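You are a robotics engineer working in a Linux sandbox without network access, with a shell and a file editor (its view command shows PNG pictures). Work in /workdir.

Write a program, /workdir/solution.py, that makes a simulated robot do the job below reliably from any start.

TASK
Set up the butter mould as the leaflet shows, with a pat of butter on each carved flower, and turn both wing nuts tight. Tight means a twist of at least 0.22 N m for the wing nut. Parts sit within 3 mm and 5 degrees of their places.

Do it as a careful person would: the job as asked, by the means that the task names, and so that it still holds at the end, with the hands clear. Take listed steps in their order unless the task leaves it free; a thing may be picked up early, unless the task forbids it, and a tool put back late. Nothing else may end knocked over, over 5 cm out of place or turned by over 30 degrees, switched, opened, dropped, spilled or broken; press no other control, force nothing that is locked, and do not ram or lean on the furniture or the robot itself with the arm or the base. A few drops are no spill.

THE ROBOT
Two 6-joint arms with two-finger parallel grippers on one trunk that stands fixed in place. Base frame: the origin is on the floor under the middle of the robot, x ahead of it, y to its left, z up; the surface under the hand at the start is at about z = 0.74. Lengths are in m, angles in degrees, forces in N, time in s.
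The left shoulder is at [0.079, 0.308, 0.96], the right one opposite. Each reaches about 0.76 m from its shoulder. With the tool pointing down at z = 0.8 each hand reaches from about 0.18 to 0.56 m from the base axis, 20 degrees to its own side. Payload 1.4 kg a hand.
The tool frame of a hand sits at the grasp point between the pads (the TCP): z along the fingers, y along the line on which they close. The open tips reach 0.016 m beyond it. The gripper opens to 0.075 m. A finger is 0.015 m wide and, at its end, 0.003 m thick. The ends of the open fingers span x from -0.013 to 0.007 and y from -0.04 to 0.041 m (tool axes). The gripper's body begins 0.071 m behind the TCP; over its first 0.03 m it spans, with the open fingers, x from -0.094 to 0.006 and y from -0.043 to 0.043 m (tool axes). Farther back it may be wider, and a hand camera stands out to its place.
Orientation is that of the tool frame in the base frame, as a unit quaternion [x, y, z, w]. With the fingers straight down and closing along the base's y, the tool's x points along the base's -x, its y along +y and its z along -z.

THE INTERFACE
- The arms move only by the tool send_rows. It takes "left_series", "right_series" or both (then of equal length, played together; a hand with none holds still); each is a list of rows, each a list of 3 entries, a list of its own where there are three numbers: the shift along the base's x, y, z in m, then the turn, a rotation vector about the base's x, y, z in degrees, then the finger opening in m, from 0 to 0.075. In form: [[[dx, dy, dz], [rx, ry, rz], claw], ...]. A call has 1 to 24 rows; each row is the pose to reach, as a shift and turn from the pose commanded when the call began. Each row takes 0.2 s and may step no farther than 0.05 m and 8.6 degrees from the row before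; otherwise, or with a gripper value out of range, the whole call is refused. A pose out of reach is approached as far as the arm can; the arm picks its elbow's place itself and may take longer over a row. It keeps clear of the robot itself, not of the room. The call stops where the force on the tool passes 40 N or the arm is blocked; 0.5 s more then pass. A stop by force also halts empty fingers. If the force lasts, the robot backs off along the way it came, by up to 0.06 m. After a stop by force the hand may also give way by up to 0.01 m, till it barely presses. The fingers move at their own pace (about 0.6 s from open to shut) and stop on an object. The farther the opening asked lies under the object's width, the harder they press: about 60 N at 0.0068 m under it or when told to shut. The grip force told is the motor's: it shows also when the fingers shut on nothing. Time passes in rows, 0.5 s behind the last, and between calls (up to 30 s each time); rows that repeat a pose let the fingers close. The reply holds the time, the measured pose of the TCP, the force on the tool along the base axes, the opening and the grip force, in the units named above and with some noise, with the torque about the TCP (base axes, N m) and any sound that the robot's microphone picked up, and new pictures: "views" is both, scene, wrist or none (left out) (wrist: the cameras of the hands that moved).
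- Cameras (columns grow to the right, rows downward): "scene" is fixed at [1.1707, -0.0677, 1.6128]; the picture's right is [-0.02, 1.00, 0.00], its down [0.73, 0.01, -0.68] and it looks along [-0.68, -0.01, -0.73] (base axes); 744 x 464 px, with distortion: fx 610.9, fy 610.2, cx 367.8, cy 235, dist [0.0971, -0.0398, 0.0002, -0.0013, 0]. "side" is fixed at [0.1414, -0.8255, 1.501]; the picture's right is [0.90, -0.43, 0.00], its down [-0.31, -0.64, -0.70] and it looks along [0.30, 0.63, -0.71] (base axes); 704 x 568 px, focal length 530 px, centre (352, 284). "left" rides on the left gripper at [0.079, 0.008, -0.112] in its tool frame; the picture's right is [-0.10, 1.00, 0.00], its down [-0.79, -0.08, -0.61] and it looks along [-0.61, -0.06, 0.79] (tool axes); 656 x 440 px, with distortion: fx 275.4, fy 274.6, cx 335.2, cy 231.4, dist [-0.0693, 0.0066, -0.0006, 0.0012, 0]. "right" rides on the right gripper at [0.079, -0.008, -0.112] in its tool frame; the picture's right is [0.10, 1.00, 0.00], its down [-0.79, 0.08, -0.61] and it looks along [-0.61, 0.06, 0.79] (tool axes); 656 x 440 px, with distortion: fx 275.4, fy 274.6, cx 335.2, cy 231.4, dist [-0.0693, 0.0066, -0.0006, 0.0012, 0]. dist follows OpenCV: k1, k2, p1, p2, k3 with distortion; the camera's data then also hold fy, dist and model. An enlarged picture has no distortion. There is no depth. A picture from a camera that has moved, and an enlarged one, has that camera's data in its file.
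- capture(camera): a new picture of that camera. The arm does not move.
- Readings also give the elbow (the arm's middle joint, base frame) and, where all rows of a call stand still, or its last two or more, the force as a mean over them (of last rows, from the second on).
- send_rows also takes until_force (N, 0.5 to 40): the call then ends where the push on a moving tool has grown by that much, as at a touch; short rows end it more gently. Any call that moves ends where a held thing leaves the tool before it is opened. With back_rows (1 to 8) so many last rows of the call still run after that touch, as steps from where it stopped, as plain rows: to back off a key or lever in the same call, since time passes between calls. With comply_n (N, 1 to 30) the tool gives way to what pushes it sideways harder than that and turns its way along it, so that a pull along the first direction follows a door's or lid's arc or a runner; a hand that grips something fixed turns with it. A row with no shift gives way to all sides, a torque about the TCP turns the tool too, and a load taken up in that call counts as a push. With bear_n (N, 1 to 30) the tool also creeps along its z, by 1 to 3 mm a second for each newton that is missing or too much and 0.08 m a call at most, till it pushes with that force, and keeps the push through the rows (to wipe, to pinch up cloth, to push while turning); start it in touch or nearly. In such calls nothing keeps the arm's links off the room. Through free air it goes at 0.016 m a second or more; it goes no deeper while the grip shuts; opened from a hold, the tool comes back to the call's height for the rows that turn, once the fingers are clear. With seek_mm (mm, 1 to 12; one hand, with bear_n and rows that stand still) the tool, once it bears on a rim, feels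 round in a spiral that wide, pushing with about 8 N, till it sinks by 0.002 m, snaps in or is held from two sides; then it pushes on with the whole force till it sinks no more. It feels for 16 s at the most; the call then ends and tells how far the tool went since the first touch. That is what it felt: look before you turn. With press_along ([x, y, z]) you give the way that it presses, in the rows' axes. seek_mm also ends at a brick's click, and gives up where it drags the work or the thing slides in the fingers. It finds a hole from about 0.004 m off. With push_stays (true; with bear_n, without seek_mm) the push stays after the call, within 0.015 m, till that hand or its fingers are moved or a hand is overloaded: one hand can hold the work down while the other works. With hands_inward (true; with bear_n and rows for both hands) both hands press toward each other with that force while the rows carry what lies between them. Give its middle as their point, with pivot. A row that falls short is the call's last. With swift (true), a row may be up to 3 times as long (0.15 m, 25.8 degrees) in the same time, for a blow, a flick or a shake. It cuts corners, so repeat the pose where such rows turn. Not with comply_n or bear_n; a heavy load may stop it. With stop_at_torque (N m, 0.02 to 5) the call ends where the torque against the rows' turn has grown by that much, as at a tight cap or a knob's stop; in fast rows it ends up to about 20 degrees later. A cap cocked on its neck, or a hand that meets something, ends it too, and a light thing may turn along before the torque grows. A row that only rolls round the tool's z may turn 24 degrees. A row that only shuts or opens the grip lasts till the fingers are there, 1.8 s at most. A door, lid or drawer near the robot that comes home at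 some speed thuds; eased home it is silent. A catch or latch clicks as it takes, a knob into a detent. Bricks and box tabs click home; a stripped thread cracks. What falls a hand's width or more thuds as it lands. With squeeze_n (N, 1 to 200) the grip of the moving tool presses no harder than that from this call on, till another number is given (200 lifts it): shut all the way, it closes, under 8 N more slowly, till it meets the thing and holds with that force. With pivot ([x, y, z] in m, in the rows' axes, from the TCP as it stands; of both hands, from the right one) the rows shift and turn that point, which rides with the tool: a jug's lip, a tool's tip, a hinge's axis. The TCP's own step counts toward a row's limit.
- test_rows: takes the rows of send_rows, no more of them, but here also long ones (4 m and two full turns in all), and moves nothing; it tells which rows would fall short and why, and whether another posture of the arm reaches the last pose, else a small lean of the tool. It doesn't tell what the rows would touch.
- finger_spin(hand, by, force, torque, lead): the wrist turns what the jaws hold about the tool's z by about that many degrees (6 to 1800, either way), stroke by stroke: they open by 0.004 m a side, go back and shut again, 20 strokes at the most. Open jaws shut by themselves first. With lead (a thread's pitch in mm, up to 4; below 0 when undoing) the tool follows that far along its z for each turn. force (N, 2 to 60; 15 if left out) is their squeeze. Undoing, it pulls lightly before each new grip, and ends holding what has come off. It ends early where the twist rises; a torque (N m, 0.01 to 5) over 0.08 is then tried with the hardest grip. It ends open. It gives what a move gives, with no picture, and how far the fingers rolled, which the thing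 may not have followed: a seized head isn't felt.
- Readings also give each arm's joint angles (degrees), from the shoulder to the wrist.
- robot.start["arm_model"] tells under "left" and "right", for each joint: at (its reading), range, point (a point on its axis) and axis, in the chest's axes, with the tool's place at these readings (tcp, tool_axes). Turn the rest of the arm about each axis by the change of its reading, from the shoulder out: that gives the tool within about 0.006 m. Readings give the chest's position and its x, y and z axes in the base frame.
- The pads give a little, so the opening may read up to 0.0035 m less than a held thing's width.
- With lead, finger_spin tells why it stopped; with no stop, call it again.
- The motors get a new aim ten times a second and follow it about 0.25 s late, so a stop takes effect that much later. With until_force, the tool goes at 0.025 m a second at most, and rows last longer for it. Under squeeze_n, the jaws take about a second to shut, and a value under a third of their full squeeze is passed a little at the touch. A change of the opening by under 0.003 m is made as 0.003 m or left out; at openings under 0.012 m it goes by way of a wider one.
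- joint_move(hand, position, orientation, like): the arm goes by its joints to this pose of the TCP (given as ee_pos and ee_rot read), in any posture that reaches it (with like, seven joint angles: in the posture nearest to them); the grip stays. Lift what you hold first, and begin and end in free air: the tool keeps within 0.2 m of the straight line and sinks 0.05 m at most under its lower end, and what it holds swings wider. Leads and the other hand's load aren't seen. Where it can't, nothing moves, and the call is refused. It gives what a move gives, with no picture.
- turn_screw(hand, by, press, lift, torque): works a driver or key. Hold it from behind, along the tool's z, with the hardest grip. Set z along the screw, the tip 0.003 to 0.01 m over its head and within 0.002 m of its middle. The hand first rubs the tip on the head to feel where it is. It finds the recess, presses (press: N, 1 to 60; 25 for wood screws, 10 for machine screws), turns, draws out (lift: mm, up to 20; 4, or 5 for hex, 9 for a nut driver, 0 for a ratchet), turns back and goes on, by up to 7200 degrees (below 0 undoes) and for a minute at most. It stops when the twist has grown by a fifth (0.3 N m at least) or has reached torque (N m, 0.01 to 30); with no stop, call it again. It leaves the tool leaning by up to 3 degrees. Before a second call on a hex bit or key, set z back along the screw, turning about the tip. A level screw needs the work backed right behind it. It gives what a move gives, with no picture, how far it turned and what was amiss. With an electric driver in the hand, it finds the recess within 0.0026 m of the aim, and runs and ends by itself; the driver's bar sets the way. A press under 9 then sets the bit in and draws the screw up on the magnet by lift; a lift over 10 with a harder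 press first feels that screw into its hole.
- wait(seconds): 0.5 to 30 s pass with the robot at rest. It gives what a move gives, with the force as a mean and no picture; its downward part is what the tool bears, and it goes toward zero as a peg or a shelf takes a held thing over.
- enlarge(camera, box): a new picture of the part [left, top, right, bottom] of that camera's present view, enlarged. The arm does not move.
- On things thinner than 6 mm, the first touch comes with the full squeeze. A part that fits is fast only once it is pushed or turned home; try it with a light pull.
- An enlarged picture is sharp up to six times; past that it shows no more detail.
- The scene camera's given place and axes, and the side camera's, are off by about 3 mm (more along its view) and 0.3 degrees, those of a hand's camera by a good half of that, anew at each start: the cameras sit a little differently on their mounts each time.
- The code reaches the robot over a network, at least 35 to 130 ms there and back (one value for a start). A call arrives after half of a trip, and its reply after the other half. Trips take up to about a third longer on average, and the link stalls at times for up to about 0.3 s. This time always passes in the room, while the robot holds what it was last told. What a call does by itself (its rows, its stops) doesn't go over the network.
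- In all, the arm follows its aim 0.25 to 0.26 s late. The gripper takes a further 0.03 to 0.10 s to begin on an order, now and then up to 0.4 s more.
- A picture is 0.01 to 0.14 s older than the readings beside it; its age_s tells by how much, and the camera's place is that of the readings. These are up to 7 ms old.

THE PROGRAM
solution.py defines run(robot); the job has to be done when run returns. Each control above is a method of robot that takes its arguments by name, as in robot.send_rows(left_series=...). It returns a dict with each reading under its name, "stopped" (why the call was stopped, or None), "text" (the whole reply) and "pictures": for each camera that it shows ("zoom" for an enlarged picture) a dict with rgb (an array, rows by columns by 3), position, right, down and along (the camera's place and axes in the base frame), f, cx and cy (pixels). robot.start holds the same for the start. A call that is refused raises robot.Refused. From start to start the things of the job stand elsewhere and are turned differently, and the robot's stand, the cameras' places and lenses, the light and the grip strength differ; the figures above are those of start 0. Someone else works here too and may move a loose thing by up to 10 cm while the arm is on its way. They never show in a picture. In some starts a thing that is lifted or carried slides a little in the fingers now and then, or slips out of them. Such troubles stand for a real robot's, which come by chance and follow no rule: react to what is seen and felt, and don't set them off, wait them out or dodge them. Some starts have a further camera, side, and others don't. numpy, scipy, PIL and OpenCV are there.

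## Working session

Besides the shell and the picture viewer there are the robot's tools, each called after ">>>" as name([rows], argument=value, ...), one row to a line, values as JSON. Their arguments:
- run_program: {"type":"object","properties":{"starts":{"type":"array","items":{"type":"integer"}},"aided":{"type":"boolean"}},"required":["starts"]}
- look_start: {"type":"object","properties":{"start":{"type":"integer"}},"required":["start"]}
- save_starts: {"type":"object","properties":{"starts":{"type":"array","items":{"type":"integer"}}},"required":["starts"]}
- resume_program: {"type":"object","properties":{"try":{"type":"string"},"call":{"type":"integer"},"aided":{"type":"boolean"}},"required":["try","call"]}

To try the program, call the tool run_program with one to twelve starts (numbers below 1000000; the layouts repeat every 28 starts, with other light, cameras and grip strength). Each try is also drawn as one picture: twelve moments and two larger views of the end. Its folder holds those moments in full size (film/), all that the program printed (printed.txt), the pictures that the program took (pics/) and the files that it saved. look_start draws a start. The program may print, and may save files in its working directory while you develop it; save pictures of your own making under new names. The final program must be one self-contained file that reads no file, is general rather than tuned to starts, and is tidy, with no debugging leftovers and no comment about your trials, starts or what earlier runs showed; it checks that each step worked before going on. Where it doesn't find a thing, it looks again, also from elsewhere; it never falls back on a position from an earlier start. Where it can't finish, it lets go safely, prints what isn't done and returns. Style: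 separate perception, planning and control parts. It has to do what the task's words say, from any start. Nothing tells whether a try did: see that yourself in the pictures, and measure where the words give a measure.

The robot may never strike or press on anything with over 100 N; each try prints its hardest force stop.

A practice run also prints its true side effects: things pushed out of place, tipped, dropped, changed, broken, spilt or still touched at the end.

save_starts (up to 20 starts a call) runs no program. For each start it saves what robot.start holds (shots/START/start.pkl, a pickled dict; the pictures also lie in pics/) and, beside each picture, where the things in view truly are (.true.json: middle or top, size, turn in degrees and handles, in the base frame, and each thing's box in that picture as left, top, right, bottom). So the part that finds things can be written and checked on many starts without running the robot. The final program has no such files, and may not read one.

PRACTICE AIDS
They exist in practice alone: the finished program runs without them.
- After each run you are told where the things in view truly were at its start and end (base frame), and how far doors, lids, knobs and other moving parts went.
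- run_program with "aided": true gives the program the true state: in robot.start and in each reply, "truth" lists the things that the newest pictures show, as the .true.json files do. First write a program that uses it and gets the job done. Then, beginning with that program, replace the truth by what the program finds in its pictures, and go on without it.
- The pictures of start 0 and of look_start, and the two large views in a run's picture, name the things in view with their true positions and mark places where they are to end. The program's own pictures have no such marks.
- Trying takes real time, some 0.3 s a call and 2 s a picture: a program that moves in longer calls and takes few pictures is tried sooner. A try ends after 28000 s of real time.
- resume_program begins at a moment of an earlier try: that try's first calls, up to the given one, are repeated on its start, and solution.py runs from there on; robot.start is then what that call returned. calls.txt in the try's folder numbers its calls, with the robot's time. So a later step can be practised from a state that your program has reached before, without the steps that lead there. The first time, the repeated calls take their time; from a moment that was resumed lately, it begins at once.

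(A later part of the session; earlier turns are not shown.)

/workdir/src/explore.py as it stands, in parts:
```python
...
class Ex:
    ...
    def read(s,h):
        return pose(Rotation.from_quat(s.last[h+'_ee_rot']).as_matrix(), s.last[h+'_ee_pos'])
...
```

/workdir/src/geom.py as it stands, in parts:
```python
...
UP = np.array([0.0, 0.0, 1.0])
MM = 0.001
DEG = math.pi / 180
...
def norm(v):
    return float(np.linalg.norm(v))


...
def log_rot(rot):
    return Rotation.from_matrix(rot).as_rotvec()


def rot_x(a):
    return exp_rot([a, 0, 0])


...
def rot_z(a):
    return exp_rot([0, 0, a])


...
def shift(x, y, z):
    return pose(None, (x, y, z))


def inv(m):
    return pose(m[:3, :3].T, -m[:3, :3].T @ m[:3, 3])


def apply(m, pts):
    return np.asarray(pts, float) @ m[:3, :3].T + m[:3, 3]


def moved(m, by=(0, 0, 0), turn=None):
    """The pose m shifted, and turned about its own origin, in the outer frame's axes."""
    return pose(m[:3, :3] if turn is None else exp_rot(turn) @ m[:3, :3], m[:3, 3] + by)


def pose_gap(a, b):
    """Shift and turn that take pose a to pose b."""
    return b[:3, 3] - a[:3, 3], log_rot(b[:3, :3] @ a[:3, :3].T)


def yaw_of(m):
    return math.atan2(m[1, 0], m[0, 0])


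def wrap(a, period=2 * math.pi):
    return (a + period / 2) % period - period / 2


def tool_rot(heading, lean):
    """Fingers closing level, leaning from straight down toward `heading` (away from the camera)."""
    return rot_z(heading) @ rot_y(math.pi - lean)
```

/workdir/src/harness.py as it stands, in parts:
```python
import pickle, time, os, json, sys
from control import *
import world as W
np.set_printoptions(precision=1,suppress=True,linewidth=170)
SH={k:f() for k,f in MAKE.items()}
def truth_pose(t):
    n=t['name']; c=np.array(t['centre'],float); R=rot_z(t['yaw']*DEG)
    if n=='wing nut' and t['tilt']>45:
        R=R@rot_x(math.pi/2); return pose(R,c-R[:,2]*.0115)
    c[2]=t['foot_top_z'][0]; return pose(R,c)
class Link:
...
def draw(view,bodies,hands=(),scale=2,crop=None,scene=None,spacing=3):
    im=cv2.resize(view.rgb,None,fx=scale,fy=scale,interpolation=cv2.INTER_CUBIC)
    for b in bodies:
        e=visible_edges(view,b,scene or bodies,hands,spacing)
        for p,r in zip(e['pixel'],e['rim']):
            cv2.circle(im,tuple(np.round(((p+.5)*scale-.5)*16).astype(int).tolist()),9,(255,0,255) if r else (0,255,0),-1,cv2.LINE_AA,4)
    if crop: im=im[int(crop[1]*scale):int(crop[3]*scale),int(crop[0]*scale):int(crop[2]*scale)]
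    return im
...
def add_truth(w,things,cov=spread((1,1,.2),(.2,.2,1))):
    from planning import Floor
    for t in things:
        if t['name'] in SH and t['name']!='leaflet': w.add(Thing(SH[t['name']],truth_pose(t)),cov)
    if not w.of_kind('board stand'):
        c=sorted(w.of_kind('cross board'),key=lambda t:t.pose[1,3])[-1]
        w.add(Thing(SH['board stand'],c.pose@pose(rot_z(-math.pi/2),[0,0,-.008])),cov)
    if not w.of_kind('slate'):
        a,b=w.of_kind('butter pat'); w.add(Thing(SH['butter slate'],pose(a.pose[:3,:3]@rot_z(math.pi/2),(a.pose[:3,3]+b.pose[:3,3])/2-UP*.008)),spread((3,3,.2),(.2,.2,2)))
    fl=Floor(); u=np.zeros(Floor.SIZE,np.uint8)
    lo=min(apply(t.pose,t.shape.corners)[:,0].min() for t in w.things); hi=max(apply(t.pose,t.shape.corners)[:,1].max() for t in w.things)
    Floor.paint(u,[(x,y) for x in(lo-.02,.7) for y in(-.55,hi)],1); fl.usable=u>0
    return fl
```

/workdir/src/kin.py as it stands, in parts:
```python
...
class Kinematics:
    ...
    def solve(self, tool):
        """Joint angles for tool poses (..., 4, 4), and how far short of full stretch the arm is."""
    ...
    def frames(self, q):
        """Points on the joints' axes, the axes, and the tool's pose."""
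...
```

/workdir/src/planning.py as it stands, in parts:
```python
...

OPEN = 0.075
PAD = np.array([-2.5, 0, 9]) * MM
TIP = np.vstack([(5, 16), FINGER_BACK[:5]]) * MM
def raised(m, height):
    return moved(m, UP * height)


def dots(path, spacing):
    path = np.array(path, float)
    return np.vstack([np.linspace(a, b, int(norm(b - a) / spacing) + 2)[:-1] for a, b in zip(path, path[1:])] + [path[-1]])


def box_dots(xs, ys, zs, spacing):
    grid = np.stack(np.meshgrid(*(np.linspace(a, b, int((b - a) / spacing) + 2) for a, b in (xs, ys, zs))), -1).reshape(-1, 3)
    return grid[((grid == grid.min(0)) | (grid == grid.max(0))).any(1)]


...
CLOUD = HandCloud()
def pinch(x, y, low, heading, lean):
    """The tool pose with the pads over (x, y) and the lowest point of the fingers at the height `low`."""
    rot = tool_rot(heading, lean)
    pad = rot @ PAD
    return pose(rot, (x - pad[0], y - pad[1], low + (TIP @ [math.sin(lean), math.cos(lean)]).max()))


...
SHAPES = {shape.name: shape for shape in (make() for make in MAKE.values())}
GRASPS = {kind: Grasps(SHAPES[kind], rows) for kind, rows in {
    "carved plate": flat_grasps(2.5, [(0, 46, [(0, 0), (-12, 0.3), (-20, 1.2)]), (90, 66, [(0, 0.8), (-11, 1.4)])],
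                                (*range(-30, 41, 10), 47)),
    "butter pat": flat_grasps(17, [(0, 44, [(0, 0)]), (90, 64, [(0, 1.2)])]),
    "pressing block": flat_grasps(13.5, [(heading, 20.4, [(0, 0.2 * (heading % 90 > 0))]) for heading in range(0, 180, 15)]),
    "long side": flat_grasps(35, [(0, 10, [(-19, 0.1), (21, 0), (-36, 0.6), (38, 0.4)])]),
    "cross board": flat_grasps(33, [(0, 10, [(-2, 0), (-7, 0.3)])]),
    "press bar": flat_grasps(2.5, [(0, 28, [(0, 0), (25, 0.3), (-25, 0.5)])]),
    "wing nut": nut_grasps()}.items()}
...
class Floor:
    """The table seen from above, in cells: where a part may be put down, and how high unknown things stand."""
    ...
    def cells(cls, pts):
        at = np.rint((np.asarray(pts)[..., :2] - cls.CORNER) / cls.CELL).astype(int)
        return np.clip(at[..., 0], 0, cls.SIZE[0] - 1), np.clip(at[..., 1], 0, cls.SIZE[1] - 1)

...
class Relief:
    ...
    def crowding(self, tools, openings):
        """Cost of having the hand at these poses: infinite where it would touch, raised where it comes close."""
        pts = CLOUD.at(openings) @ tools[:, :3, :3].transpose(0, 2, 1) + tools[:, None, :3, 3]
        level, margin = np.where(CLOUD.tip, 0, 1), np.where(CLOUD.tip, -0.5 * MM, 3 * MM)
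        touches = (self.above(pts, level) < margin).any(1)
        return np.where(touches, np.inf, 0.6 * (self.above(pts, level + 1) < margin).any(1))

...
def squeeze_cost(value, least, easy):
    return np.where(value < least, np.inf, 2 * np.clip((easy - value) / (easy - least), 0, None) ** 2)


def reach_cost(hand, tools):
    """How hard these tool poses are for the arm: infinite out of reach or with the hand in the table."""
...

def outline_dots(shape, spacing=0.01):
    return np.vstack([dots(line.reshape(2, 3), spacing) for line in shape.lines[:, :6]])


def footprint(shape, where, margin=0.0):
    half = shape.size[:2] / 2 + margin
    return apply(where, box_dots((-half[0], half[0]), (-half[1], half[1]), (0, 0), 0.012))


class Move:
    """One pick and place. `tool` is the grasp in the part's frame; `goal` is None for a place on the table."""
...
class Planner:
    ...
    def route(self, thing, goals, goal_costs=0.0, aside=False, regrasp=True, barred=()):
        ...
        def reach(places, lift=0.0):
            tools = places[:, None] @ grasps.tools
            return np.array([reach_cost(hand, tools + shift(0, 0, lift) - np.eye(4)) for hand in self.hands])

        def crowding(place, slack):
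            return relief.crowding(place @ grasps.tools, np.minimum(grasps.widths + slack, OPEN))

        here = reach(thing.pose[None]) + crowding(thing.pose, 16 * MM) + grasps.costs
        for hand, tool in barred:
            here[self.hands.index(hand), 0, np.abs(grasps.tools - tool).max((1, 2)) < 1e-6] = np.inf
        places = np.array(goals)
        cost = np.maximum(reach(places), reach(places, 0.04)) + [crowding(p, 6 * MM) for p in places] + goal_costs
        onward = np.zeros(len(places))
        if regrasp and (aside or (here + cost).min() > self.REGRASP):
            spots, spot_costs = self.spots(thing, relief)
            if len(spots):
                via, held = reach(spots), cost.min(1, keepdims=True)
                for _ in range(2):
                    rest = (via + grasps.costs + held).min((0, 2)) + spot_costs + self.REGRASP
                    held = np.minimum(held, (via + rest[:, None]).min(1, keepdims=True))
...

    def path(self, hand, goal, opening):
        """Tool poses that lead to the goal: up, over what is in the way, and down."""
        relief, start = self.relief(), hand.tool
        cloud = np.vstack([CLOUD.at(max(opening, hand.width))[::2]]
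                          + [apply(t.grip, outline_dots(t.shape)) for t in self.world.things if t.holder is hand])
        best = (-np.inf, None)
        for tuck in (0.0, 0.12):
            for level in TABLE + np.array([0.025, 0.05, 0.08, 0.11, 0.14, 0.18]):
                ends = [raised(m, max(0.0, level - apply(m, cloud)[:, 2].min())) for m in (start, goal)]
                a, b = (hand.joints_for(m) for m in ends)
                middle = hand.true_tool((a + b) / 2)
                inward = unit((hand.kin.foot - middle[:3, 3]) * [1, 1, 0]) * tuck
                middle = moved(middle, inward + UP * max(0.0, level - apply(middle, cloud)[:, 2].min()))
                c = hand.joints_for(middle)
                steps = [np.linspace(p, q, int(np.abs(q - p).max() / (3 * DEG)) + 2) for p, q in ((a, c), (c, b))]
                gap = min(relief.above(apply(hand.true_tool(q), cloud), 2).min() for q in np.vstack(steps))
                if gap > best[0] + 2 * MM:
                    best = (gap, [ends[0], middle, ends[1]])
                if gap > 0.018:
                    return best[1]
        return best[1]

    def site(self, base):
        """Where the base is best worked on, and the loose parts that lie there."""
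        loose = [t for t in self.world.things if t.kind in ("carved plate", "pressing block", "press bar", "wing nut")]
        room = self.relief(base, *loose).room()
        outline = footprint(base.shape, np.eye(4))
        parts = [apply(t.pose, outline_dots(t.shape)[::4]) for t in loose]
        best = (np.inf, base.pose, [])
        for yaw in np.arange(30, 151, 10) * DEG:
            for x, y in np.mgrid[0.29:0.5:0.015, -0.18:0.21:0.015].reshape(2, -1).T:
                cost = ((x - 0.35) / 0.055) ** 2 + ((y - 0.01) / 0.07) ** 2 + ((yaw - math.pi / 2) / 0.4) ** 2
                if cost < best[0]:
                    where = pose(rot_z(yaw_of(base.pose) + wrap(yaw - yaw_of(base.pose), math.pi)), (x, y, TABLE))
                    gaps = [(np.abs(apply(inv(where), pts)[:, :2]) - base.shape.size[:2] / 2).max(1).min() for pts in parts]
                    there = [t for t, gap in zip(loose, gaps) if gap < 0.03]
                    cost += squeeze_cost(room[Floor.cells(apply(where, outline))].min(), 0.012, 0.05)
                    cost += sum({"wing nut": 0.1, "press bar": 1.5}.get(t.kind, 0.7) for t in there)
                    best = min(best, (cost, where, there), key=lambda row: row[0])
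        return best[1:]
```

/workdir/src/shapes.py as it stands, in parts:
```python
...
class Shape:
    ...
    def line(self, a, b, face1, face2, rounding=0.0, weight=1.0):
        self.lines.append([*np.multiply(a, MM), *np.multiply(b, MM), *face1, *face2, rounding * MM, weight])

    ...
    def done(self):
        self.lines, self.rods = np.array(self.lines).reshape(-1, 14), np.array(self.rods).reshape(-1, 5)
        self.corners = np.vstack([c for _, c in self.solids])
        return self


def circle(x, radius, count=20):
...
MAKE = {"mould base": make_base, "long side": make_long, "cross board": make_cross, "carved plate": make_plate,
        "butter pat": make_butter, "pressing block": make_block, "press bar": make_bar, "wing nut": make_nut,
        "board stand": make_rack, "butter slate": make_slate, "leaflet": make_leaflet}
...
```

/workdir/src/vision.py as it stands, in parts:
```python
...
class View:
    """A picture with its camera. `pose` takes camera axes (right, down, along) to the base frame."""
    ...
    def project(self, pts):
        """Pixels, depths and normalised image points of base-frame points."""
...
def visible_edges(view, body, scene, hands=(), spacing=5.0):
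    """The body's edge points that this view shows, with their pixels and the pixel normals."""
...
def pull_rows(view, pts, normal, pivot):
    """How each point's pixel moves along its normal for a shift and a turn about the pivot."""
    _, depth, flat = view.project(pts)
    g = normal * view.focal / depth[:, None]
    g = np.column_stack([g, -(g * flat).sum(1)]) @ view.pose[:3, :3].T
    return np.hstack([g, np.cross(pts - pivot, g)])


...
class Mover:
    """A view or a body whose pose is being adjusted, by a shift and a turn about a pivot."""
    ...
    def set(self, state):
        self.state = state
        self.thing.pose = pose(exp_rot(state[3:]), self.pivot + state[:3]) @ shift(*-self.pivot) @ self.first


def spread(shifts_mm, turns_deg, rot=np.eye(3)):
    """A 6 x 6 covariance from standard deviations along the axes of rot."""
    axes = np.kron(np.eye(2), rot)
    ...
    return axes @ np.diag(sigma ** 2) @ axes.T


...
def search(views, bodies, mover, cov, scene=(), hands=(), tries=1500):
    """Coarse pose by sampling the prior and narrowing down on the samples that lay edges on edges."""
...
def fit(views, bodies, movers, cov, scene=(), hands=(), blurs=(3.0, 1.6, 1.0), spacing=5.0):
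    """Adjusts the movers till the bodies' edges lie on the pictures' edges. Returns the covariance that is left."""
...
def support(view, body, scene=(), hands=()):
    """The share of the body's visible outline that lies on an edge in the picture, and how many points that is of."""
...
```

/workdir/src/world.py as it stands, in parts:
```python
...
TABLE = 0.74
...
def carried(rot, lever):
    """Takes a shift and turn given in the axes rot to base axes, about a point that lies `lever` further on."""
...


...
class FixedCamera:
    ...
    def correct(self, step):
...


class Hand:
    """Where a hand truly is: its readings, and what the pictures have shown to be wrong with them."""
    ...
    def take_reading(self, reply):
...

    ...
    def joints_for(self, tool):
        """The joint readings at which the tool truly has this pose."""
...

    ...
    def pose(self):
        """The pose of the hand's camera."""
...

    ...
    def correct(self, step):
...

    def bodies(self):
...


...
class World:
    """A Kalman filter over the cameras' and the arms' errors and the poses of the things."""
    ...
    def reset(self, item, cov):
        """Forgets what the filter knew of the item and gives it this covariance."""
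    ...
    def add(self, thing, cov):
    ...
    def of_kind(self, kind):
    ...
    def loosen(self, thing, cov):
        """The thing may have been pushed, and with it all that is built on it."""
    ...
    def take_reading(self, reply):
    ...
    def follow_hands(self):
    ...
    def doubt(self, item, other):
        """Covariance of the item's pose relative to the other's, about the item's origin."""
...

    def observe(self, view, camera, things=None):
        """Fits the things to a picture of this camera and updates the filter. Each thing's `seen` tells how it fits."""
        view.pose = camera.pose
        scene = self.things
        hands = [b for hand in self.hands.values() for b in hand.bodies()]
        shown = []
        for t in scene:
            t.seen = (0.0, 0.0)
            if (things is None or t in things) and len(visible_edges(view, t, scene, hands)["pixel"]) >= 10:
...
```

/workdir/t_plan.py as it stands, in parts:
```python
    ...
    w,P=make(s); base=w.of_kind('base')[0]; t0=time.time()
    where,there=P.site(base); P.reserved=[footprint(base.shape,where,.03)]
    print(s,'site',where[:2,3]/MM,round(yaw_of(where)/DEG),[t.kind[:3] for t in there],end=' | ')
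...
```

```bash
cd /workdir; python - <<'E'
s=open('src/planning.py').read()
a=s.index("        places = np.array(goals)\n"); b=s.index("    def path(")
s=s[:a]+'''        places, count = np.array(goals), len(goals)
        cost = np.maximum(reach(places), reach(places, 0.04)) + [crowding(p, 6 * MM) for p in places] + goal_costs
        stay = np.zeros(count)
        if regrasp and (aside or (here + cost).min() > self.REGRASP):
            spots, spot_costs = self.spots(thing, relief)
            places, cost = np.vstack([places, spots]), np.hstack([cost, reach(spots)])
            stay = np.concatenate([stay, spot_costs + self.REGRASP])
        checked, final = set(range(count)), np.arange(len(places)) < count
        while True:
            onward = [np.where(final, 0.0, np.inf)]
            for _ in range(2):
                held = (cost + onward[-1][:, None]).min(1, keepdims=True)
                onward.append(np.where(final, 0.0, (cost + grasps.costs + held).min((0, 2)) + stay))
            total = here + cost + np.where(final & aside, np.inf, onward[2])[:, None]
            if total.min() == np.inf:
                return None
            h, p, g = np.unravel_index(np.argmin(total), total.shape)
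            then = np.argmin((cost[:, p:p + 1] + grasps.costs + cost).min((0, 2)) + onward[1])
            if p < count or {p, then} <= checked:
                return Move(total.min(), thing, self.hands[h], grasps.tools[g], grasps.widths[g], places[p],
                            p if p < count else None)
            for spot in {p, then} - checked:
                cost[:, spot] += crowding(places[spot], 16 * MM)
                checked.add(spot)

'''+s[b:]
s+='''
    def carry_base(self, base, site):
        """For each hand its tool poses on a stud at both ends of the base's way, and how high the base must be lifted."""
        relief = self.relief(base)
        turns = [(heading * DEG, lean * DEG) for lean in range(0, 51, 10) for heading in range(-180, 180, 10)]
        upright = np.array([pinch(0, 0, 0.062, *turn) for turn in turns])
        headings, leans = np.array(turns).T
        best = (np.inf, None)
        for where in (site, site @ pose(rot_z(math.pi))):
            turn = wrap(yaw_of(where) - yaw_of(base.pose))
            twist = wrap(headings - headings[:, None] - turn) ** 2 + np.where(leans == leans[:, None], 0, np.inf)
            for ways in ((-1, 1), (1, -1)):
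                total, tools = turn ** 2, {}
                for hand, way in zip(self.hands, ways):
                    ends = [upright + shift(*apply(m, [way * STUD, 0, 0])) - np.eye(4) for m in (base.pose, where)]
                    costs = [reach_cost(hand, e) + relief.crowding(e, np.full(len(e), 0.045))
                             + wrap(headings - math.atan2(*(e[0, :3, 3] - hand.kin.foot)[1::-1])) ** 2 for e in ends]
                    both = costs[0][:, None] + costs[1] + twist + (leans - 0.4) ** 2
                    i, j = np.unravel_index(np.argmin(both), both.shape)
                    total, tools[hand] = total + both[i, j], (ends[0][i], ends[1][j])
                for part in (0, 0.5, 1):
                    if self.apart({hand: between(*ends, part) for hand, ends in tools.items()}) < 0.035:
                        total = np.inf
                best = min(best, (total, tools, where), key=lambda row: row[0])
        if best[1] is None:
            return None
        swept = np.vstack([footprint(base.shape, between(base.pose, best[2], part)) for part in np.linspace(0, 1, 20)])
        highest = relief.grown[(1, *Floor.cells(swept))].max() - TABLE
        return best[1], best[2], highest + 0.015 if highest > 2 * MM else 0.0

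    def apart(self, tools):
        """The gap between the two arms with their tools at these poses."""
        clouds = []
        for hand, tool in tools.items():
            joints = hand.kin.frames(hand.joints_for(tool))[0]
            links = dots(joints[2:5], 0.03)
            clouds.append((np.vstack([apply(tool, CLOUD.at(OPEN)[::4]), links]), len(links)))
        (a, a_links), (b, b_links) = clouds
        gaps = np.linalg.norm(a[:, None] - b, axis=2)
        gaps[-a_links:] -= 0.04
        gaps[:, -b_links:] -= 0.04
        return gaps.min()
'''
s=s.replace("OPEN = 0.075\n","OPEN, STUD = 0.075, 0.118\n")
s=s.replace('''def dots(path''','''def between(a, b, part):
    d, turn = pose_gap(a, b)
    return moved(a, d * part, turn * part)


def dots(path''')
open('src/planning.py','w').write(s)

s=open('src/world.py').read()
a=s.index("    def observe(")
s=s[:a]+'''    def take(self, thing, hand, grip, cov):
        thing.holder, thing.grip, thing.base = hand, grip, None
        self.reset(thing, cov)
        self.follow_hands()

    def put(self, thing, where, cov, beside=None):
        """The thing stands free at this pose, known as well as cov says, relative to `beside` if that is given."""
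        thing.holder = thing.grip = None
        thing.pose = where
        self.reset(thing, cov)
        if beside:
            rows, at = self.rows(beside, where[:3, 3]), self.slots[thing]
            shared = rows @ self.cov
            self.cov[at] += shared
            self.cov[:, at] += shared.T
            self.cov[np.ix_(at, at)] += shared @ rows.T

    def observe(self, view, camera, things=None):
        """Fits the things to a picture of this camera and updates the filter. Each thing's `seen` tells how it fits."""
        view.pose = camera.pose
        scene = self.things
        hands = {hand: hand.bodies() for hand in self.hands.values()}
        covers = sum(hands.values(), [])
        shown = []
        for t in scene if things is None else things:
            t.seen = (0.0, 0.0)
            if len(visible_edges(view, t, scene, covers)["pixel"]) >= 10:
                shown.append(t)
        if not shown:
            return
        pivot = camera.tool[:3, 3] if isinstance(camera, Hand) else view.pose[:3, 3]
        movers = [Mover(view, pivot)] + [Mover(t, t.pose[:3, 3]) for t in shown]
        rows = np.vstack([self.rows(item, m.pivot) for item, m in zip([camera] + shown, movers)])
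        prior = rows @ self.cov @ rows.T + np.kron(np.eye(len(movers)), spread(0.03, 0.01))
        self.find_roughly(view, camera, movers, prior, [Mover(b, pivot) for b in hands.get(camera, [])], covers)
        left = fit([view], shown, movers, prior, scene, covers)
        for t in shown:
            t.seen = support(view, t, scene, covers)
        good = [t for t in shown if t.seen[0] > 0.55]
        if len(good) < len(shown):
            left = fit([view], good, movers, prior, scene, covers, blurs=(1.3, 1.0))
        found = np.concatenate([m.state for m in movers])
        fitted = view.pose
        for m in movers[1:]:
            m.set(np.zeros(6))
        gain = np.linalg.solve(prior, rows @ self.cov).T
        step = gain @ found
        self.cov = self.cov - gain @ (prior - left) @ gain.T
        self.cov = (self.cov + self.cov.T) / 2
        for item, at in self.slots.items():
            item.correct(step[at])
        if isinstance(camera, Hand):
            rest = inv(camera.tool) @ fitted @ inv(camera.mount)
            camera.error[Hand.SLACK] += np.concatenate([rest[:3, 3], log_rot(rest[:3, :3])])
        self.follow_hands()

    def find_roughly(self, view, camera, movers, prior, riders, covers):
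        """Brings the camera, then each thing, within the fit's reach, where the filter is less sure than that."""
        def blur(i, cov):
            pts = apply(movers[i].thing.pose, movers[i].thing.shape.corners[::3])
            pts = pts[view.project(pts)[1] > 0.03]
            rows = np.vstack([pull_rows(view, pts, np.tile(a, (len(pts), 1)), movers[i].pivot) for a in np.eye(2)])
            return math.sqrt(np.median(((rows @ cov) * rows).sum(1))) if len(pts) else 0.0

        def settle(i):
            """Takes mover i as known: the others follow as far as they are bound to it."""
            nonlocal prior
            at = np.arange(6 * i, 6 * i + 6)
            gain = np.linalg.solve(prior[np.ix_(at, at)] + np.eye(6) * 1e-10, prior[at]).T
            step = (gain @ (movers[i].state - expected[i])).reshape(-1, 6)
            prior = prior - gain @ prior[at]
            for j in waiting:
                expected[j] += step[j]
                movers[j].set(expected[j].copy())

        def own(i):
            return prior[6 * i:6 * i + 6, 6 * i:6 * i + 6]

        expected = np.zeros((len(movers), 6))
        waiting = sorted(range(1, len(movers)), key=lambda i: -norm(movers[i].thing.shape.size))
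        given = prior - prior[:, :6] @ np.linalg.solve(prior[:6, :6], prior[:6])
        steady = [i for i in waiting if movers[i].thing.holder is not camera
                  and np.trace(given[6 * i:6 * i + 3, 6 * i:6 * i + 3]) < (6 * MM) ** 2]
        if steady:
            i = max(steady, key=lambda i: norm(movers[i].thing.shape.size) / norm(movers[i].pivot - view.pose[:3, 3]))
            cov = self.doubt(movers[i].thing, camera)
            if blur(i, cov) > 2.0:
                about = carried(np.eye(3), movers[0].pivot - movers[i].pivot)
                search([view], [movers[j].thing for j in steady], movers[0], 1.5 * about @ cov @ about.T, self.things, covers)
                for m in riders:
                    m.set(movers[0].state)
            held = [j for j in waiting if j not in steady]
            waiting, rest = held, waiting
            settle(0)
            waiting = rest
        while waiting:
            i = waiting.pop(0)
            thing = movers[i].thing
            cov = own(i) if steady else self.doubt(thing, camera)
            if blur(i, cov) > 2.5:
                search([view], [thing], movers[i], cov, self.things, covers, tries=1000)
                settle(i)
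'''
open('src/world.py','w').write(s)
E
cat > src/control.py <<'E'
from planning import *

# ---------------------------------------------------------------- control

ROW_SHIFT, ROW_TURN, MAX_ROWS = 0.045, 8.0 * DEG, 24


class Lag:
    """How far each joint comes to rest from its aim: friction against the last motion, and sag. Learnt on the way."""

    def __init__(self):
        self.state = np.column_stack([np.array([0.13, 0.3, 0.25, 0.12, 0.2, 0.15]), np.zeros(6)]) * DEG
        self.cov = np.tile(np.diag([0.12 * DEG, 0.2 * DEG]) ** 2, (6, 1, 1))

    def lead(self, motion):
        return self.state[:, 0] * np.tanh(motion / (0.04 * DEG)) + self.state[:, 1]

    def learn(self, motion, travel, lag):
        self.cov[:, 0, 0] += (0.01 * DEG) ** 2
        self.cov[:, 1, 1] += (0.02 * DEG) ** 2 + (0.004 * travel) ** 2
        for j in np.flatnonzero(np.abs(motion) > 0.08 * DEG):
            row = np.array([np.sign(motion[j]), 1])
            gain = self.cov[j] @ row / (row @ self.cov[j] @ row + (0.06 * DEG) ** 2)
            self.state[j] += gain * np.clip(lag[j] - row @ self.state[j], -0.4 * DEG, 0.4 * DEG)
            self.cov[j] -= np.outer(gain, row @ self.cov[j])


class Arm:
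    """Moves one hand by true poses and looks through its camera."""

    def __init__(self, link, world, name):
        self.link, self.world, self.name = link, world, name
        self.hand = world.hands[name]
        self.kin, self.lag = self.hand.kin, Lag()
        self.aim = self.hand.reading.copy()
        self.opening = min(self.hand.width, OPEN)
        self.picture = self.view = None

    def rows(self, aims):
        return [[d.tolist(), (a / DEG).tolist(), self.opening] for d, a in (pose_gap(self.aim, p) for p in aims)]

    def update(self, reply, aim):
        self.aim = self.hand.reading.copy() if reply["stopped"] else aim
        self.picture = reply["pictures"].get(self.name)

    def send(self, aims, opening=None, look=False, **options):
        """Plays these commanded poses. Returns why it stopped, or None."""
        self.opening = self.opening if opening is None else float(np.clip(opening, 0, OPEN))
        for first in range(0, len(aims), MAX_ROWS):
            part = aims[first:first + MAX_ROWS]
            if look and first + MAX_ROWS >= len(aims):
                options["views"] = "wrist"
            reply = self.link.send_rows(**{self.name + "_series": self.rows(part)}, **options)
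            self.world.take_reading(reply)
            self.update(reply, part[-1])
            if reply["stopped"]:
                return reply["stopped"]
        return None

    def aims(self, tools, pace=1.0):
        """Commanded poses that take the tool through these true poses, straight in joint space, ahead by the lag."""
        aims, aimed, was = [self.aim], self.kin.solve(self.aim)[0], self.hand.joints_for(self.hand.tool)
        for tool in tools:
            q = self.hand.joints_for(tool)
            goal, count = q + self.lag.lead(q - was), 1
            while True:
                leg = [aims[-1]] + [self.kin.frames(aimed + (goal - aimed) * i / count)[2] for i in range(1, count + 1)]
                gaps = [pose_gap(a, b) for a, b in zip(leg, leg[1:])]
                over = max(max(norm(d) / ROW_SHIFT, norm(a) / ROW_TURN) for d, a in gaps) / pace
                if over <= 1 or count > 200:
                    break
                count = max(count + 1, int(count * over))
            aims, aimed, was = aims + leg[1:], goal, q
        return aims[1:]

    def go(self, tools, opening=None, pace=1.0, free=True, **options):
        """Moves through these true poses; `free` says that nothing is touched on the way."""
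        before = self.hand.joints_for(self.hand.tool)
        last = self.hand.joints_for(tools[-2]) if len(tools) > 1 else before
        aims = self.aims(tools, pace)
        stopped = self.send(aims + aims[-1:], opening, **options)
        if free and not stopped:
            now = self.hand.joints_for(self.hand.tool)
            motion = self.hand.joints_for(tools[-1]) - last if len(tools) > 1 else now - before
            self.lag.learn(motion, np.abs(now - before).max(), self.kin.solve(self.aim)[0] - now)
        return stopped

    def straight(self, tool, step=0.015, start=None):
        """True poses on the straight way to this one, from where the tool is or from `start`."""
        start = self.hand.tool if start is None else start
        d, a = pose_gap(start, tool)
        count = max(1, math.ceil(max(norm(d) / step, norm(a) / (ROW_TURN * 0.9))))
        return [between(start, tool, i / count) for i in range(1, count + 1)]

    def grip(self, opening, rows=1, **options):
        return self.send([self.aim] * rows, opening, **options)

    def look(self):
        """Fits the model to the picture from where the hand now is."""
        self.view = View(self.picture or self.link.capture(camera=self.name)["pictures"][self.name])
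        self.picture = None
        self.world.observe(self.view, self.hand)


def go_together(paths, **options):
    """Takes both arms through their true poses, row by row."""
    aims = {arm: arm.aims(tools) for arm, tools in paths.items()}
    count = max(map(len, aims.values()))
    aims = {arm: [rows[len(rows) * i // count] for i in range(count)] + rows[-1:] for arm, rows in aims.items()}
    for first in range(0, count + 1, MAX_ROWS):
        parts = {arm: rows[first:first + MAX_ROWS] for arm, rows in aims.items()}
        reply = next(iter(aims)).link.send_rows(**{arm.name + "_series": arm.rows(p) for arm, p in parts.items()}, **options)
        next(iter(aims)).world.take_reading(reply)
        for arm, part in parts.items():
            arm.update(reply, part[-1])
        if reply["stopped"]:
            return reply["stopped"]
    return None
E
cat > src/skills.py <<'E'
from control import *


class Trouble(Exception):
    """A step did not go as planned; the job looks again and plans anew."""


class Seat:
    """A part's place in the base's frame. It is let go `drop` above it and may first touch at the `entries` above it."""

    def __init__(self, kind, x, y, z, turn=0, entries=(), drop=0):
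        self.kind, self.pose = kind, pose(rot_z(turn * DEG), np.array([x, y, z]) * MM)
        self.entries, self.drop = np.array(entries) * MM, drop * MM
        self.thing = None

    def poses(self):
        return [self.pose @ pose(rot_z(a * DEG)) for a in range(0, 360, 30 if self.kind == "wing nut" else 180)]


def leaflet_steps():
    return [[Seat("carved plate", x, 0, 22, entries=[5]) for x in (-39, 39)],
            [Seat("long side", 0, y, 16, entries=[6]) for y in (-29, 29)],
            [Seat("cross board", x, 0, 22, 90, entries=[50, 22]) for x in (0, -78, 78)],
            [Seat("butter pat", x, 0, 34, entries=[38], drop=23) for x in (-39, 39)],
            [Seat("pressing block", x, 0, 62, entries=[10]) for x in (-39, 39)],
            [Seat("press bar", 0, 0, 95, entries=[25])],
            [Seat("wing nut", x, 0, 119, entries=[1]) for x in (-118, 118)]]


SQUEEZE = {"butter pat": 4.0, "wing nut": 25.0}
ON_TABLE = spread((2, 2, 0.2), (0.2, 0.2, 4))


class Worker:
    """The handling skills."""

    def __init__(self, link, world, planner):
        self.link, self.world, self.planner = link, world, planner
        self.arms = {hand: Arm(link, world, name) for name, hand in world.hands.items()}
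        self.base = world.of_kind("base")[0]

    def note(self, *words):
        pass

    def travel(self, arm, goal, opening=None, look=True):
        up, middle, over = self.planner.path(arm.hand, goal, arm.opening if opening is None else opening)
        rise = arm.straight(up, 0.025) if norm(pose_gap(arm.hand.tool, up)[0]) > 2 * MM else []
        arm.go(rise + [middle, over] + arm.straight(goal, 0.02, over), opening, look=look)

    def park(self, arm):
        side = np.sign(arm.kin.foot[1])
        home = pose(tool_rot(side * 0.5, 0), (0.25, side * 0.46, 0.98))
        if norm(pose_gap(arm.hand.tool, home)[0]) > 0.05:
            self.travel(arm, home, look=False)

    def call_on(self, hand):
        """The arm of this hand, with the other one out of its way."""
        for other, arm in self.arms.items():
            if other is not hand:
                self.park(arm)
        return self.arms[hand]

    def watch(self, arm, *things):
        arm.look()
        self.note("look", arm, things)

    def steer(self, arm, target, tolerance, tries=3):
        """Corrects by the readings till the tool is at the pose."""
        for _ in range(tries):
            if norm(pose_gap(arm.hand.tool, target)[0]) < tolerance:
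                break
            arm.go([target], pace=0.3)

    def pick(self, arm, move):
        thing, hand = move.thing, arm.hand
        opening = min(move.width + 18 * MM, OPEN)
        over = apply(thing.pose, thing.shape.corners)[:, 2].max() - apply(thing.pose @ move.tool, CLOUD.hull)[:, 2].min()
        self.travel(arm, raised(thing.pose @ move.tool, over + 0.04), opening)
        self.watch(arm, thing)
        arm.go(arm.straight(raised(thing.pose @ move.tool, over + 0.005)), look=True)
        self.watch(arm, thing)
        arm.go(arm.straight(thing.pose @ move.tool, 0.006))
        self.steer(arm, thing.pose @ move.tool, 1.2 * MM)
        self.note("grasp", arm, thing.pose @ move.tool)
        arm.grip(0, squeeze_n=SQUEEZE.get(thing.kind, 200))
        self.note("width", hand.width / MM, move.width / MM)
        if not -4.5 * MM < hand.width - move.width < 2.5 * MM:
            raise Trouble("the grip on the %s failed" % thing.kind)
        planned, grip = inv(move.tool), inv(hand.tool) @ thing.pose
        d, turn = pose_gap(planned, grip)
        if thing.kind == "pressing block":
            upright = planned[:3, 2]
            cov = spread((0.5, 0.5, 0.5), (0.4, 1, 0.4)) + spread((1, 0, 1), (0, 0, 3), planned[:3, :3])
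            turn = turn * [0, 1, 0] + upright * (turn @ upright)
        else:
            cov, turn = spread((1.2, 0.2, 1.2), (0.4, 1.5, 0.25)), turn * [0, 1, 0]
        self.world.take(thing, hand, moved(planned, d * [1, 0, 1], turn), cov)
        self.world.loosen(thing, spread(0, 0))
        arm.go(arm.straight(raised(hand.tool, 0.03), 0.01), look=True)
        self.watch(arm, thing)

    def let_go(self, arm, move, slack):
        """Opens the fingers a little and takes the hand straight up."""
        arm.grip(min(move.width + slack, OPEN), 2)
        self.world.put(move.thing, move.thing.pose, spread(1.5, 2), arm.hand)

    def put_down(self, arm, move):
        thing = move.thing
        self.travel(arm, raised(move.place @ inv(thing.grip), 0.02))
        self.watch(arm, thing)
        arm.go(arm.straight(move.place @ inv(thing.grip), 0.005), free=False)
        self.let_go(arm, move, 0.012)
        flat = pose(rot_z(yaw_of(thing.pose)), (*thing.pose[:2, 3], TABLE))
        if abs(thing.pose[2, 2]) < 0.7:
            flat = flat @ pose(rot_x(math.copysign(math.pi / 2, thing.pose[2, 1])), UP * 9 * MM)
        self.world.put(thing, flat, ON_TABLE)
        arm.go(arm.straight(raised(arm.hand.tool, 0.05)), look=True)
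        self.watch(arm, thing)

    def misfit(self, thing, place):
        """How far the part's lower corners are from over their places, and how high it is above them."""
        corners = np.array([(x, y, 0) for x in (-0.5, 0.5) for y in (-0.5, 0.5)]) * thing.shape.size
        gaps = apply(inv(place) @ thing.pose, corners) - corners
        return np.abs(gaps[:, :2]).max(), gaps[:, 2].max()

    def align(self, arm, thing, place, tolerance, tries=5):
        """Looks and corrects till the held part hovers at place(), which follows what the pictures show."""
        for _ in range(tries):
            self.watch(arm, thing, self.base)
            aside, above = self.misfit(thing, place())
            self.note("align", thing, place())
            if aside < tolerance and abs(above) < 1.5 * MM:
                return
            arm.go([place() @ inv(thing.grip)], pace=0.3, look=True)
        self.watch(arm, thing, self.base)

    def insert(self, arm, move, seat):
        thing, local = move.thing, seat.poses()[move.goal]

        def place(height):
            return self.base.pose @ raised(local, height)

        def tool(height):
            return place(height) @ inv(thing.grip)

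        self.travel(arm, tool(seat.entries[0] + 0.025))
        self.watch(arm, thing, self.base)
        for entry, below in zip(seat.entries, [*(seat.entries[1:] + 3 * MM), seat.drop]):
            for attempt in range(6):
                arm.go(arm.straight(tool(entry + 3 * MM), 0.008), look=True)
                self.align(arm, thing, lambda: place(entry + 3 * MM), 0.4 * MM)
                depth = max(entry - 7 * MM, below - 2 * MM)
                arm.go(arm.straight(tool(depth), 0.003), free=False, look=True)
                self.note("down", thing, place(0), entry, depth, arm.hand.force)
                self.watch(arm, thing, self.base)
                self.note("down", thing, place(0), entry, depth, arm.hand.force)
                if self.misfit(thing, place(0))[1] < entry - 2.5 * MM:
                    break
            else:
                raise Trouble("the %s does not go in" % thing.kind)
        arm.go(arm.straight(tool(seat.drop - 2 * MM * (seat.drop == 0)), 0.005), free=False)
        self.note("down", thing, place(0), 0, 0, arm.hand.force)
        self.let_go(arm, move, 0.007)
        self.world.put(thing, place(0), spread((1, 1, 2), 1.5), self.base)
        arm.go(arm.straight(raised(arm.hand.tool, 0.05), 0.01), look=True)
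        self.watch(arm, thing, self.base)
        self.note("placed", thing, place(0))
        thing.base, seat.thing = self.base, thing

    def move_base(self, site):
        base = self.base
        for attempt in range(2):
            tools, site, lift = self.planner.carry_base(base, site)
            for hand, (start, _) in tools.items():
                self.travel(self.arms[hand], raised(start, 0.075), 0.045)
                self.watch(self.arms[hand], base)
            tools, site, lift = self.planner.carry_base(base, site)
            if all(norm(pose_gap(hand.tool, ends[0])[1]) < 0.3 for hand, ends in tools.items()):
                break
        arms = {self.arms[hand]: ends for hand, ends in tools.items()}
        for arm, (start, _) in arms.items():
            arm.go(arm.straight(raised(start, 0.06)) + arm.straight(start, start=raised(start, 0.06)))
            self.steer(arm, start, 1.5 * MM)
            arm.grip(0, squeeze_n=30)
            self.note("width", arm.hand.width / MM, 16)
        first = base.pose
        studs = {arm: apply(inv(first), apply(ends[0], PAD)) for arm, ends in arms.items()}
        count = int(max(norm(pose_gap(*ends)[0]) for ends in arms.values()) / 0.012) + 2

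        def tool(arm, part, height):
            m = between(*arms[arm], part)
            return moved(m, apply(between(first, site, part), studs[arm]) - apply(m, PAD) + UP * height)

        rises = np.linspace(0, lift, int(lift / 0.01) + 2)[1:]
        way = [(0, h) for h in rises] + [(p, lift) for p in np.linspace(0, 1, count)[1:]] + [(1, lift - h) for h in rises]
        go_together({arm: [tool(arm, *at) for at in way] for arm in arms})
        a, b = sorted(arms, key=lambda arm: studs[arm][0])
        pads = [apply(arm.hand.tool, PAD) for arm in (a, b)]
        where = pose(rot_z(math.atan2(*(pads[1] - pads[0])[1::-1])), (*np.mean(pads, 0)[:2], TABLE))
        self.note("base", where, site, lift)
        self.world.put(base, where, spread((3, 3, 0.2), (0.1, 0.1, 1.5)))
        for arm in arms:
            arm.grip(0.045, 2)
        for arm in arms:
            arm.go(arm.straight(raised(arm.hand.tool, 0.08)), look=True)
            self.watch(arm, base)
E
cat > src/job.py <<'E'
from skills import *


class Job:
    def __init__(self, worker):
        self.worker, self.world, self.planner = worker, worker.world, worker.planner
        self.steps = leaflet_steps()
        self.site = None
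        self.prepared = False

    def route(self, thing, seats, base_pose, aside=False):
        goals = [base_pose @ raised(p, seat.drop) for seat in seats for p in seat.poses()]
        costs = np.where(GRASPS[thing.kind].tools[:, 2, 2] < -0.999, 0, np.inf) if thing.kind == "wing nut" else 0.0
        return self.planner.route(thing, goals, costs, aside, regrasp=thing.kind not in ("long side", "cross board"))

    def prepare(self):
        base = self.worker.base
        if self.site is None:
            self.site = self.planner.site(base)[0]
            self.planner.reserved = [footprint(base.shape, self.site, 0.03)]
        there = self.planner.lying_on(base, self.site)
        if there:
            thing = there[0]
            move = self.route(thing, next(s for s in self.steps if s[0].kind == thing.kind), self.site, aside=True)
            self.worker.note("move", move)
            arm = self.worker.call_on(move.hand)
            self.worker.pick(arm, move)
            self.worker.put_down(arm, move)
        else:
            self.worker.move_base(self.site)
            self.planner.reserved = [footprint(base.shape, base.pose, 0.03)]
            self.prepared = True

    def advance(self):
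        """Does the next piece of work. Returns False when there is none left."""
        if not self.prepared:
            self.prepare()
            return True
        seat = next((seat for step in self.steps for seat in step if not seat.thing), None)
        if seat is None:
            return False
        moves = [self.route(t, [seat], self.worker.base.pose) for t in self.world.of_kind(seat.kind) if not t.base]
        move = min((m for m in moves if m), key=lambda m: m.cost)
        self.worker.note("move", move)
        arm = self.worker.call_on(move.hand)
        self.worker.pick(arm, move)
        if move.goal is None:
            self.worker.put_down(arm, move)
        else:
            self.worker.insert(arm, move, seat)
        return True
E
python - <<'E'
s=open('/workdir/src/planning.py').read()
a=s.index("    def site("); b=s.index("    def carry_base(")
s=s[:a]+'''    def loose(self):
        return [t for t in self.world.things if t.kind in ("carved plate", "pressing block", "press bar", "wing nut")]

    def lying_on(self, base, where):
        """The loose parts that would be in the way of the base at this pose."""
        def gap(thing):
            pts = apply(inv(where) @ thing.pose, thing.shape.rim)
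            return (np.abs(pts[:, :2]) - base.shape.size[:2] / 2).max(1).min()

        return [t for t in self.loose() if gap(t) < 0.025]

    def site(self, base):
        """Where the base is best worked on."""
        room = self.relief(base, *self.loose()).room()
        outline = footprint(base.shape, np.eye(4))
        best = (np.inf, base.pose)
        for yaw in np.arange(30, 151, 10) * DEG:
            for x, y in np.mgrid[0.29:0.5:0.015, -0.18:0.21:0.015].reshape(2, -1).T:
                cost = ((x - 0.35) / 0.055) ** 2 + ((y - 0.01) / 0.07) ** 2 + ((yaw - math.pi / 2) / 0.4) ** 2
                if cost < best[0]:
                    where = pose(rot_z(yaw_of(base.pose) + wrap(yaw - yaw_of(base.pose), math.pi)), (x, y, TABLE))
                    cost += squeeze_cost(room[Floor.cells(apply(where, outline))].min(), 0.012, 0.05)
                    cost += sum({"wing nut": 0.1, "press bar": 1.5}.get(t.kind, 0.7) for t in self.lying_on(base, where))
                    best = min(best, (cost, where), key=lambda row: row[0])
        return best[1]

'''+s[b:]
s=s.replace('''def outline_dots(shape, spacing=0.01):
    return np.vstack([dots(line.reshape(2, 3), spacing) for line in shape.lines[:, :6]])


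''','').replace("outline_dots(t.shape)","t.shape.rim")
a=s.index("def dots(path"); b=s.index("def box_dots")
d=s[a:b]; s=s[:a]+s[b:]
open('/workdir/src/planning.py','w').write(s)
s=open('/workdir/src/geom.py').read()
s=s.replace("def tool_rot",d+"def tool_rot"); open('/workdir/src/geom.py','w').write(s)
s=open('/workdir/src/shapes.py').read()
s=s.replace("        self.corners = np.vstack([c for _, c in self.solids])\n","""        self.corners = np.vstack([c for _, c in self.solids])
        rim = np.vstack([self.corners, *(dots(line.reshape(2, 3), 0.012) for line in self.lines[:, :6])])
        self.rim = rim[np.unique(np.rint(rim / 0.006), axis=0, return_index=True)[1]]
""")
open('/workdir/src/shapes.py','w').write(s)
s=open('/workdir/src/job.py').read(); s=s.replace("self.planner.site(base)[0]","self.planner.site(base)"); open('/workdir/src/job.py','w').write(s)
s=open('/workdir/t_plan.py').read(); s=s.replace("where,there=P.site(base);","where=P.site(base); there=P.lying_on(base,where); cb=P.carry_base(base,where); print('lift',cb and cb[2],end=' ');"); open('/workdir/t_plan.py','w').write(s)
s=open('/workdir/src/harness.py').read()
s=s.replace("from control import *","from job import *").replace("SH={k:f() for k,f in MAKE.items()}","SH={k:SHAPES[f().name] for k,f in MAKE.items()}")
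s+='''
def f1(v,k=1): return '['+' '.join('%.1f'%x for x in np.asarray(v)/k)+']'
def lean_of(T): return math.degrees(math.asin(np.clip(-T[2,0],-1,1)))
class DevWorker(Worker):
    def note(s,what,*a):
        n='[%d %.0fs]'%(s.link.n,s.link.clock)
        if what=='look':
            arm,things=a; print(n,'look',arm.name[0],' '.join('%s %.2f/%d'%(t.kind[:5],*t.seen) for t in things),'| bad:',[t.kind[:5] for t in s.world.things if t.seen[1]>10 and t.seen[0]<.6])
            im=draw(arm.view,[t for t in s.world.things if t.seen[1]],[b for h in s.world.hands.values() for b in h.bodies()],scene=s.world.things)
            os.makedirs('ov',exist_ok=True); cv2.imwrite('ov/%03d.jpg'%s.link.n,im[...,::-1],[1,85])
        elif what=='grasp': d,r=pose_gap(a[1],a[0].hand.tool); print(n,'grasp miss',f1(d,MM),f1(r,DEG))
        elif what in('align','down','placed'):
            m=inv(a[1])@a[0].pose; print(n,what,f1(m[:3,3],MM),f1(log_rot(m[:3,:3]),DEG),*(('entry %.0f cmd %.0f F'%(a[2]/MM,a[3]/MM),f1(a[4])) if what=='down' else ()))
            if what=='placed': s.show_truth(a[0])
        elif what=='move': m=a[0]; print(n,'=== move',m.thing.kind,m.hand.name,'cost %.1f lean %.0f w %.0f'%(m.cost,lean_of(m.place@m.tool),m.width/MM),f1(m.thing.pose[:3,3],MM),'->',f1(m.place[:3,3],MM),m.goal)
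        elif what=='base': print(n,'base',f1(a[0][:3,3],MM),'%.1f'%(yaw_of(a[0])/DEG),'site',f1(a[1][:3,3],MM),'%.1f'%(yaw_of(a[1])/DEG),a[2])
        else: print(n,what,*[round(x,2) if isinstance(x,float) else x for x in a])
    def show_truth(s,thing):
        tr=[t for t in s.link.truth if t['name'] in SH and SH[t['name']].name==thing.kind]
        if tr:
            t=min(tr,key=lambda t:norm(np.array(t['centre'])-thing.centre)); print('    truth',t['centre'],t['yaw'],t['tilt'],t['foot_top_z'],'est',f1(thing.centre,MM),'%.1f'%(yaw_of(thing.pose)/DEG))
def save(job):
    for a in job.worker.arms.values(): a.view=None
    os.makedirs('ck',exist_ok=True); pickle.dump(job,open('ck/%03d.pkl'%job.worker.link.n,'wb')); print('CHECKPOINT',job.worker.link.n,'%.0fs real'%(time.time()-T0))
def load(path,robot):
    job=pickle.load(open(path,'rb')); l=job.worker.link; l.robot=robot; l.start=robot.start; l.Refused=robot.Refused
    for t in job.world.things: t.shape=SHAPES[t.kind]
    return job
T0=time.time()
'''
open('/workdir/src/harness.py','w').write(s)
E
cat > solution.py <<'E'
import sys; sys.path.insert(0,'/workdir/src')
from harness import *
def run(robot):
    link=Link(robot); w=World(robot.start); fl=add_truth(w,robot.start['truth'])
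    for h,H in w.hands.items(): w.observe(View(robot.start['pictures'][h]),H)
    job=Job(DevWorker(link,w,Planner(w,fl)))
    for i in range(7):
        save(job); job.advance()
    save(job)
E
time python t_plan.py 2 4 5 9 13 15 17 19
```

```text
lift 0.029 2 site [305.  15.] 90 ['pre'] | caR9:0.0 caL40:3.9 loL9:0.0 loL9:0.0 crL9:0.0 crL9:0.0 crL9:0.0 buR9:0.0 buR9:0.0 prL9:0.0 prR9:0.0 prR9:0.0 ~wiR0:0.0 ~wiL0:0.0 2s
lift 0.051000014 4 site [440.  15.] -90 ['pre'] | caL9:0.0 caR29:0.7 loL9:0.0 loL20:0.2 crL9:0.0 crL9:0.0 crL20:0.6 buL9:0.0 buR9:0.0 prL9:0.0 prL20:0.1 prR20:0.2 ~~wiL0:0.2 ~~wiR0:0.5 2s
lift 0.0 5 site [350.  45.] 90 [] | caR9:0.0 caL20:0.1 loL9:0.0 loL9:0.0 crL9:0.0 crL9:0.0 crL9:0.0 buR9:0.0 buR20:0.2 prL9:0.0 prR20:0.1 prL29:0.4 ~wiR0:0.0 NONE wing nut [np.float64(0.317)] 1s
lift 0.0 9 site [395.   0.] -90 [] | caL9:0.0 caR9:0.0 loL9:0.0 loL20:0.1 crL9:0.0 crL9:0.0 crL20:0.1 buR9:0.1 buR9:0.0 prR20:0.1 prL40:0.7 prR9:0.0 ~~wiL0:0.0 ~~wiR0:0.0 2s
lift 0.047000006 13 site [440.  15.] -90 ['pre', 'win'] | caR40:2.1 NONE carved plate [np.float64(0.616)] loL9:0.0 loL20:0.2 crL9:0.0 crL9:0.0 crL29:0.3 buR29:0.3 buR9:0.0 prR29:0.3 prR40:0.7 prR20:0.2 wiL0:0.3 ~~wiR0:0.5 2s
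lift 0.03264387 15 site [380.  15.] 100 ['pre', 'win', 'win'] | caR20:0.1 NONE carved plate [np.float64(0.669)] loL9:0.0 loL9:0.0 crL9:0.0 crL20:0.2 crL9:0.0 buR9:0.0 buR9:0.0 prR9:0.0 prL20:0.2 prR9:0.0 wiR0:0.1 ~wiL0:0.0 2s
lift 0.03264387 17 site [410.  15.] 90 ['win'] | caL29:2.3 caR47:5.4 loL20:0.1 loL9:0.0 crL9:0.0 crL20:0.1 crL9:0.0 buR9:0.0 buR20:0.1 prL20:0.1 prR20:0.1 prR20:0.1 ~wiR0:0.2 ~~wiL0:0.1 2s
lift 0.0 19 site [380.  30.] 110 [] | caR29:0.6 caL40:2.1 loL9:0.0 loL9:0.0 crL9:0.0 crL20:0.1 crL9:0.0 buR9:0.0 buR9:0.2 prR9:0.0 prL20:0.1 prR20:0.1 ~~wiR0:0.3 ~~wiL0:0.0 2s
real	0m15.795s
user	0m15.810s
sys	0m0.160s
```

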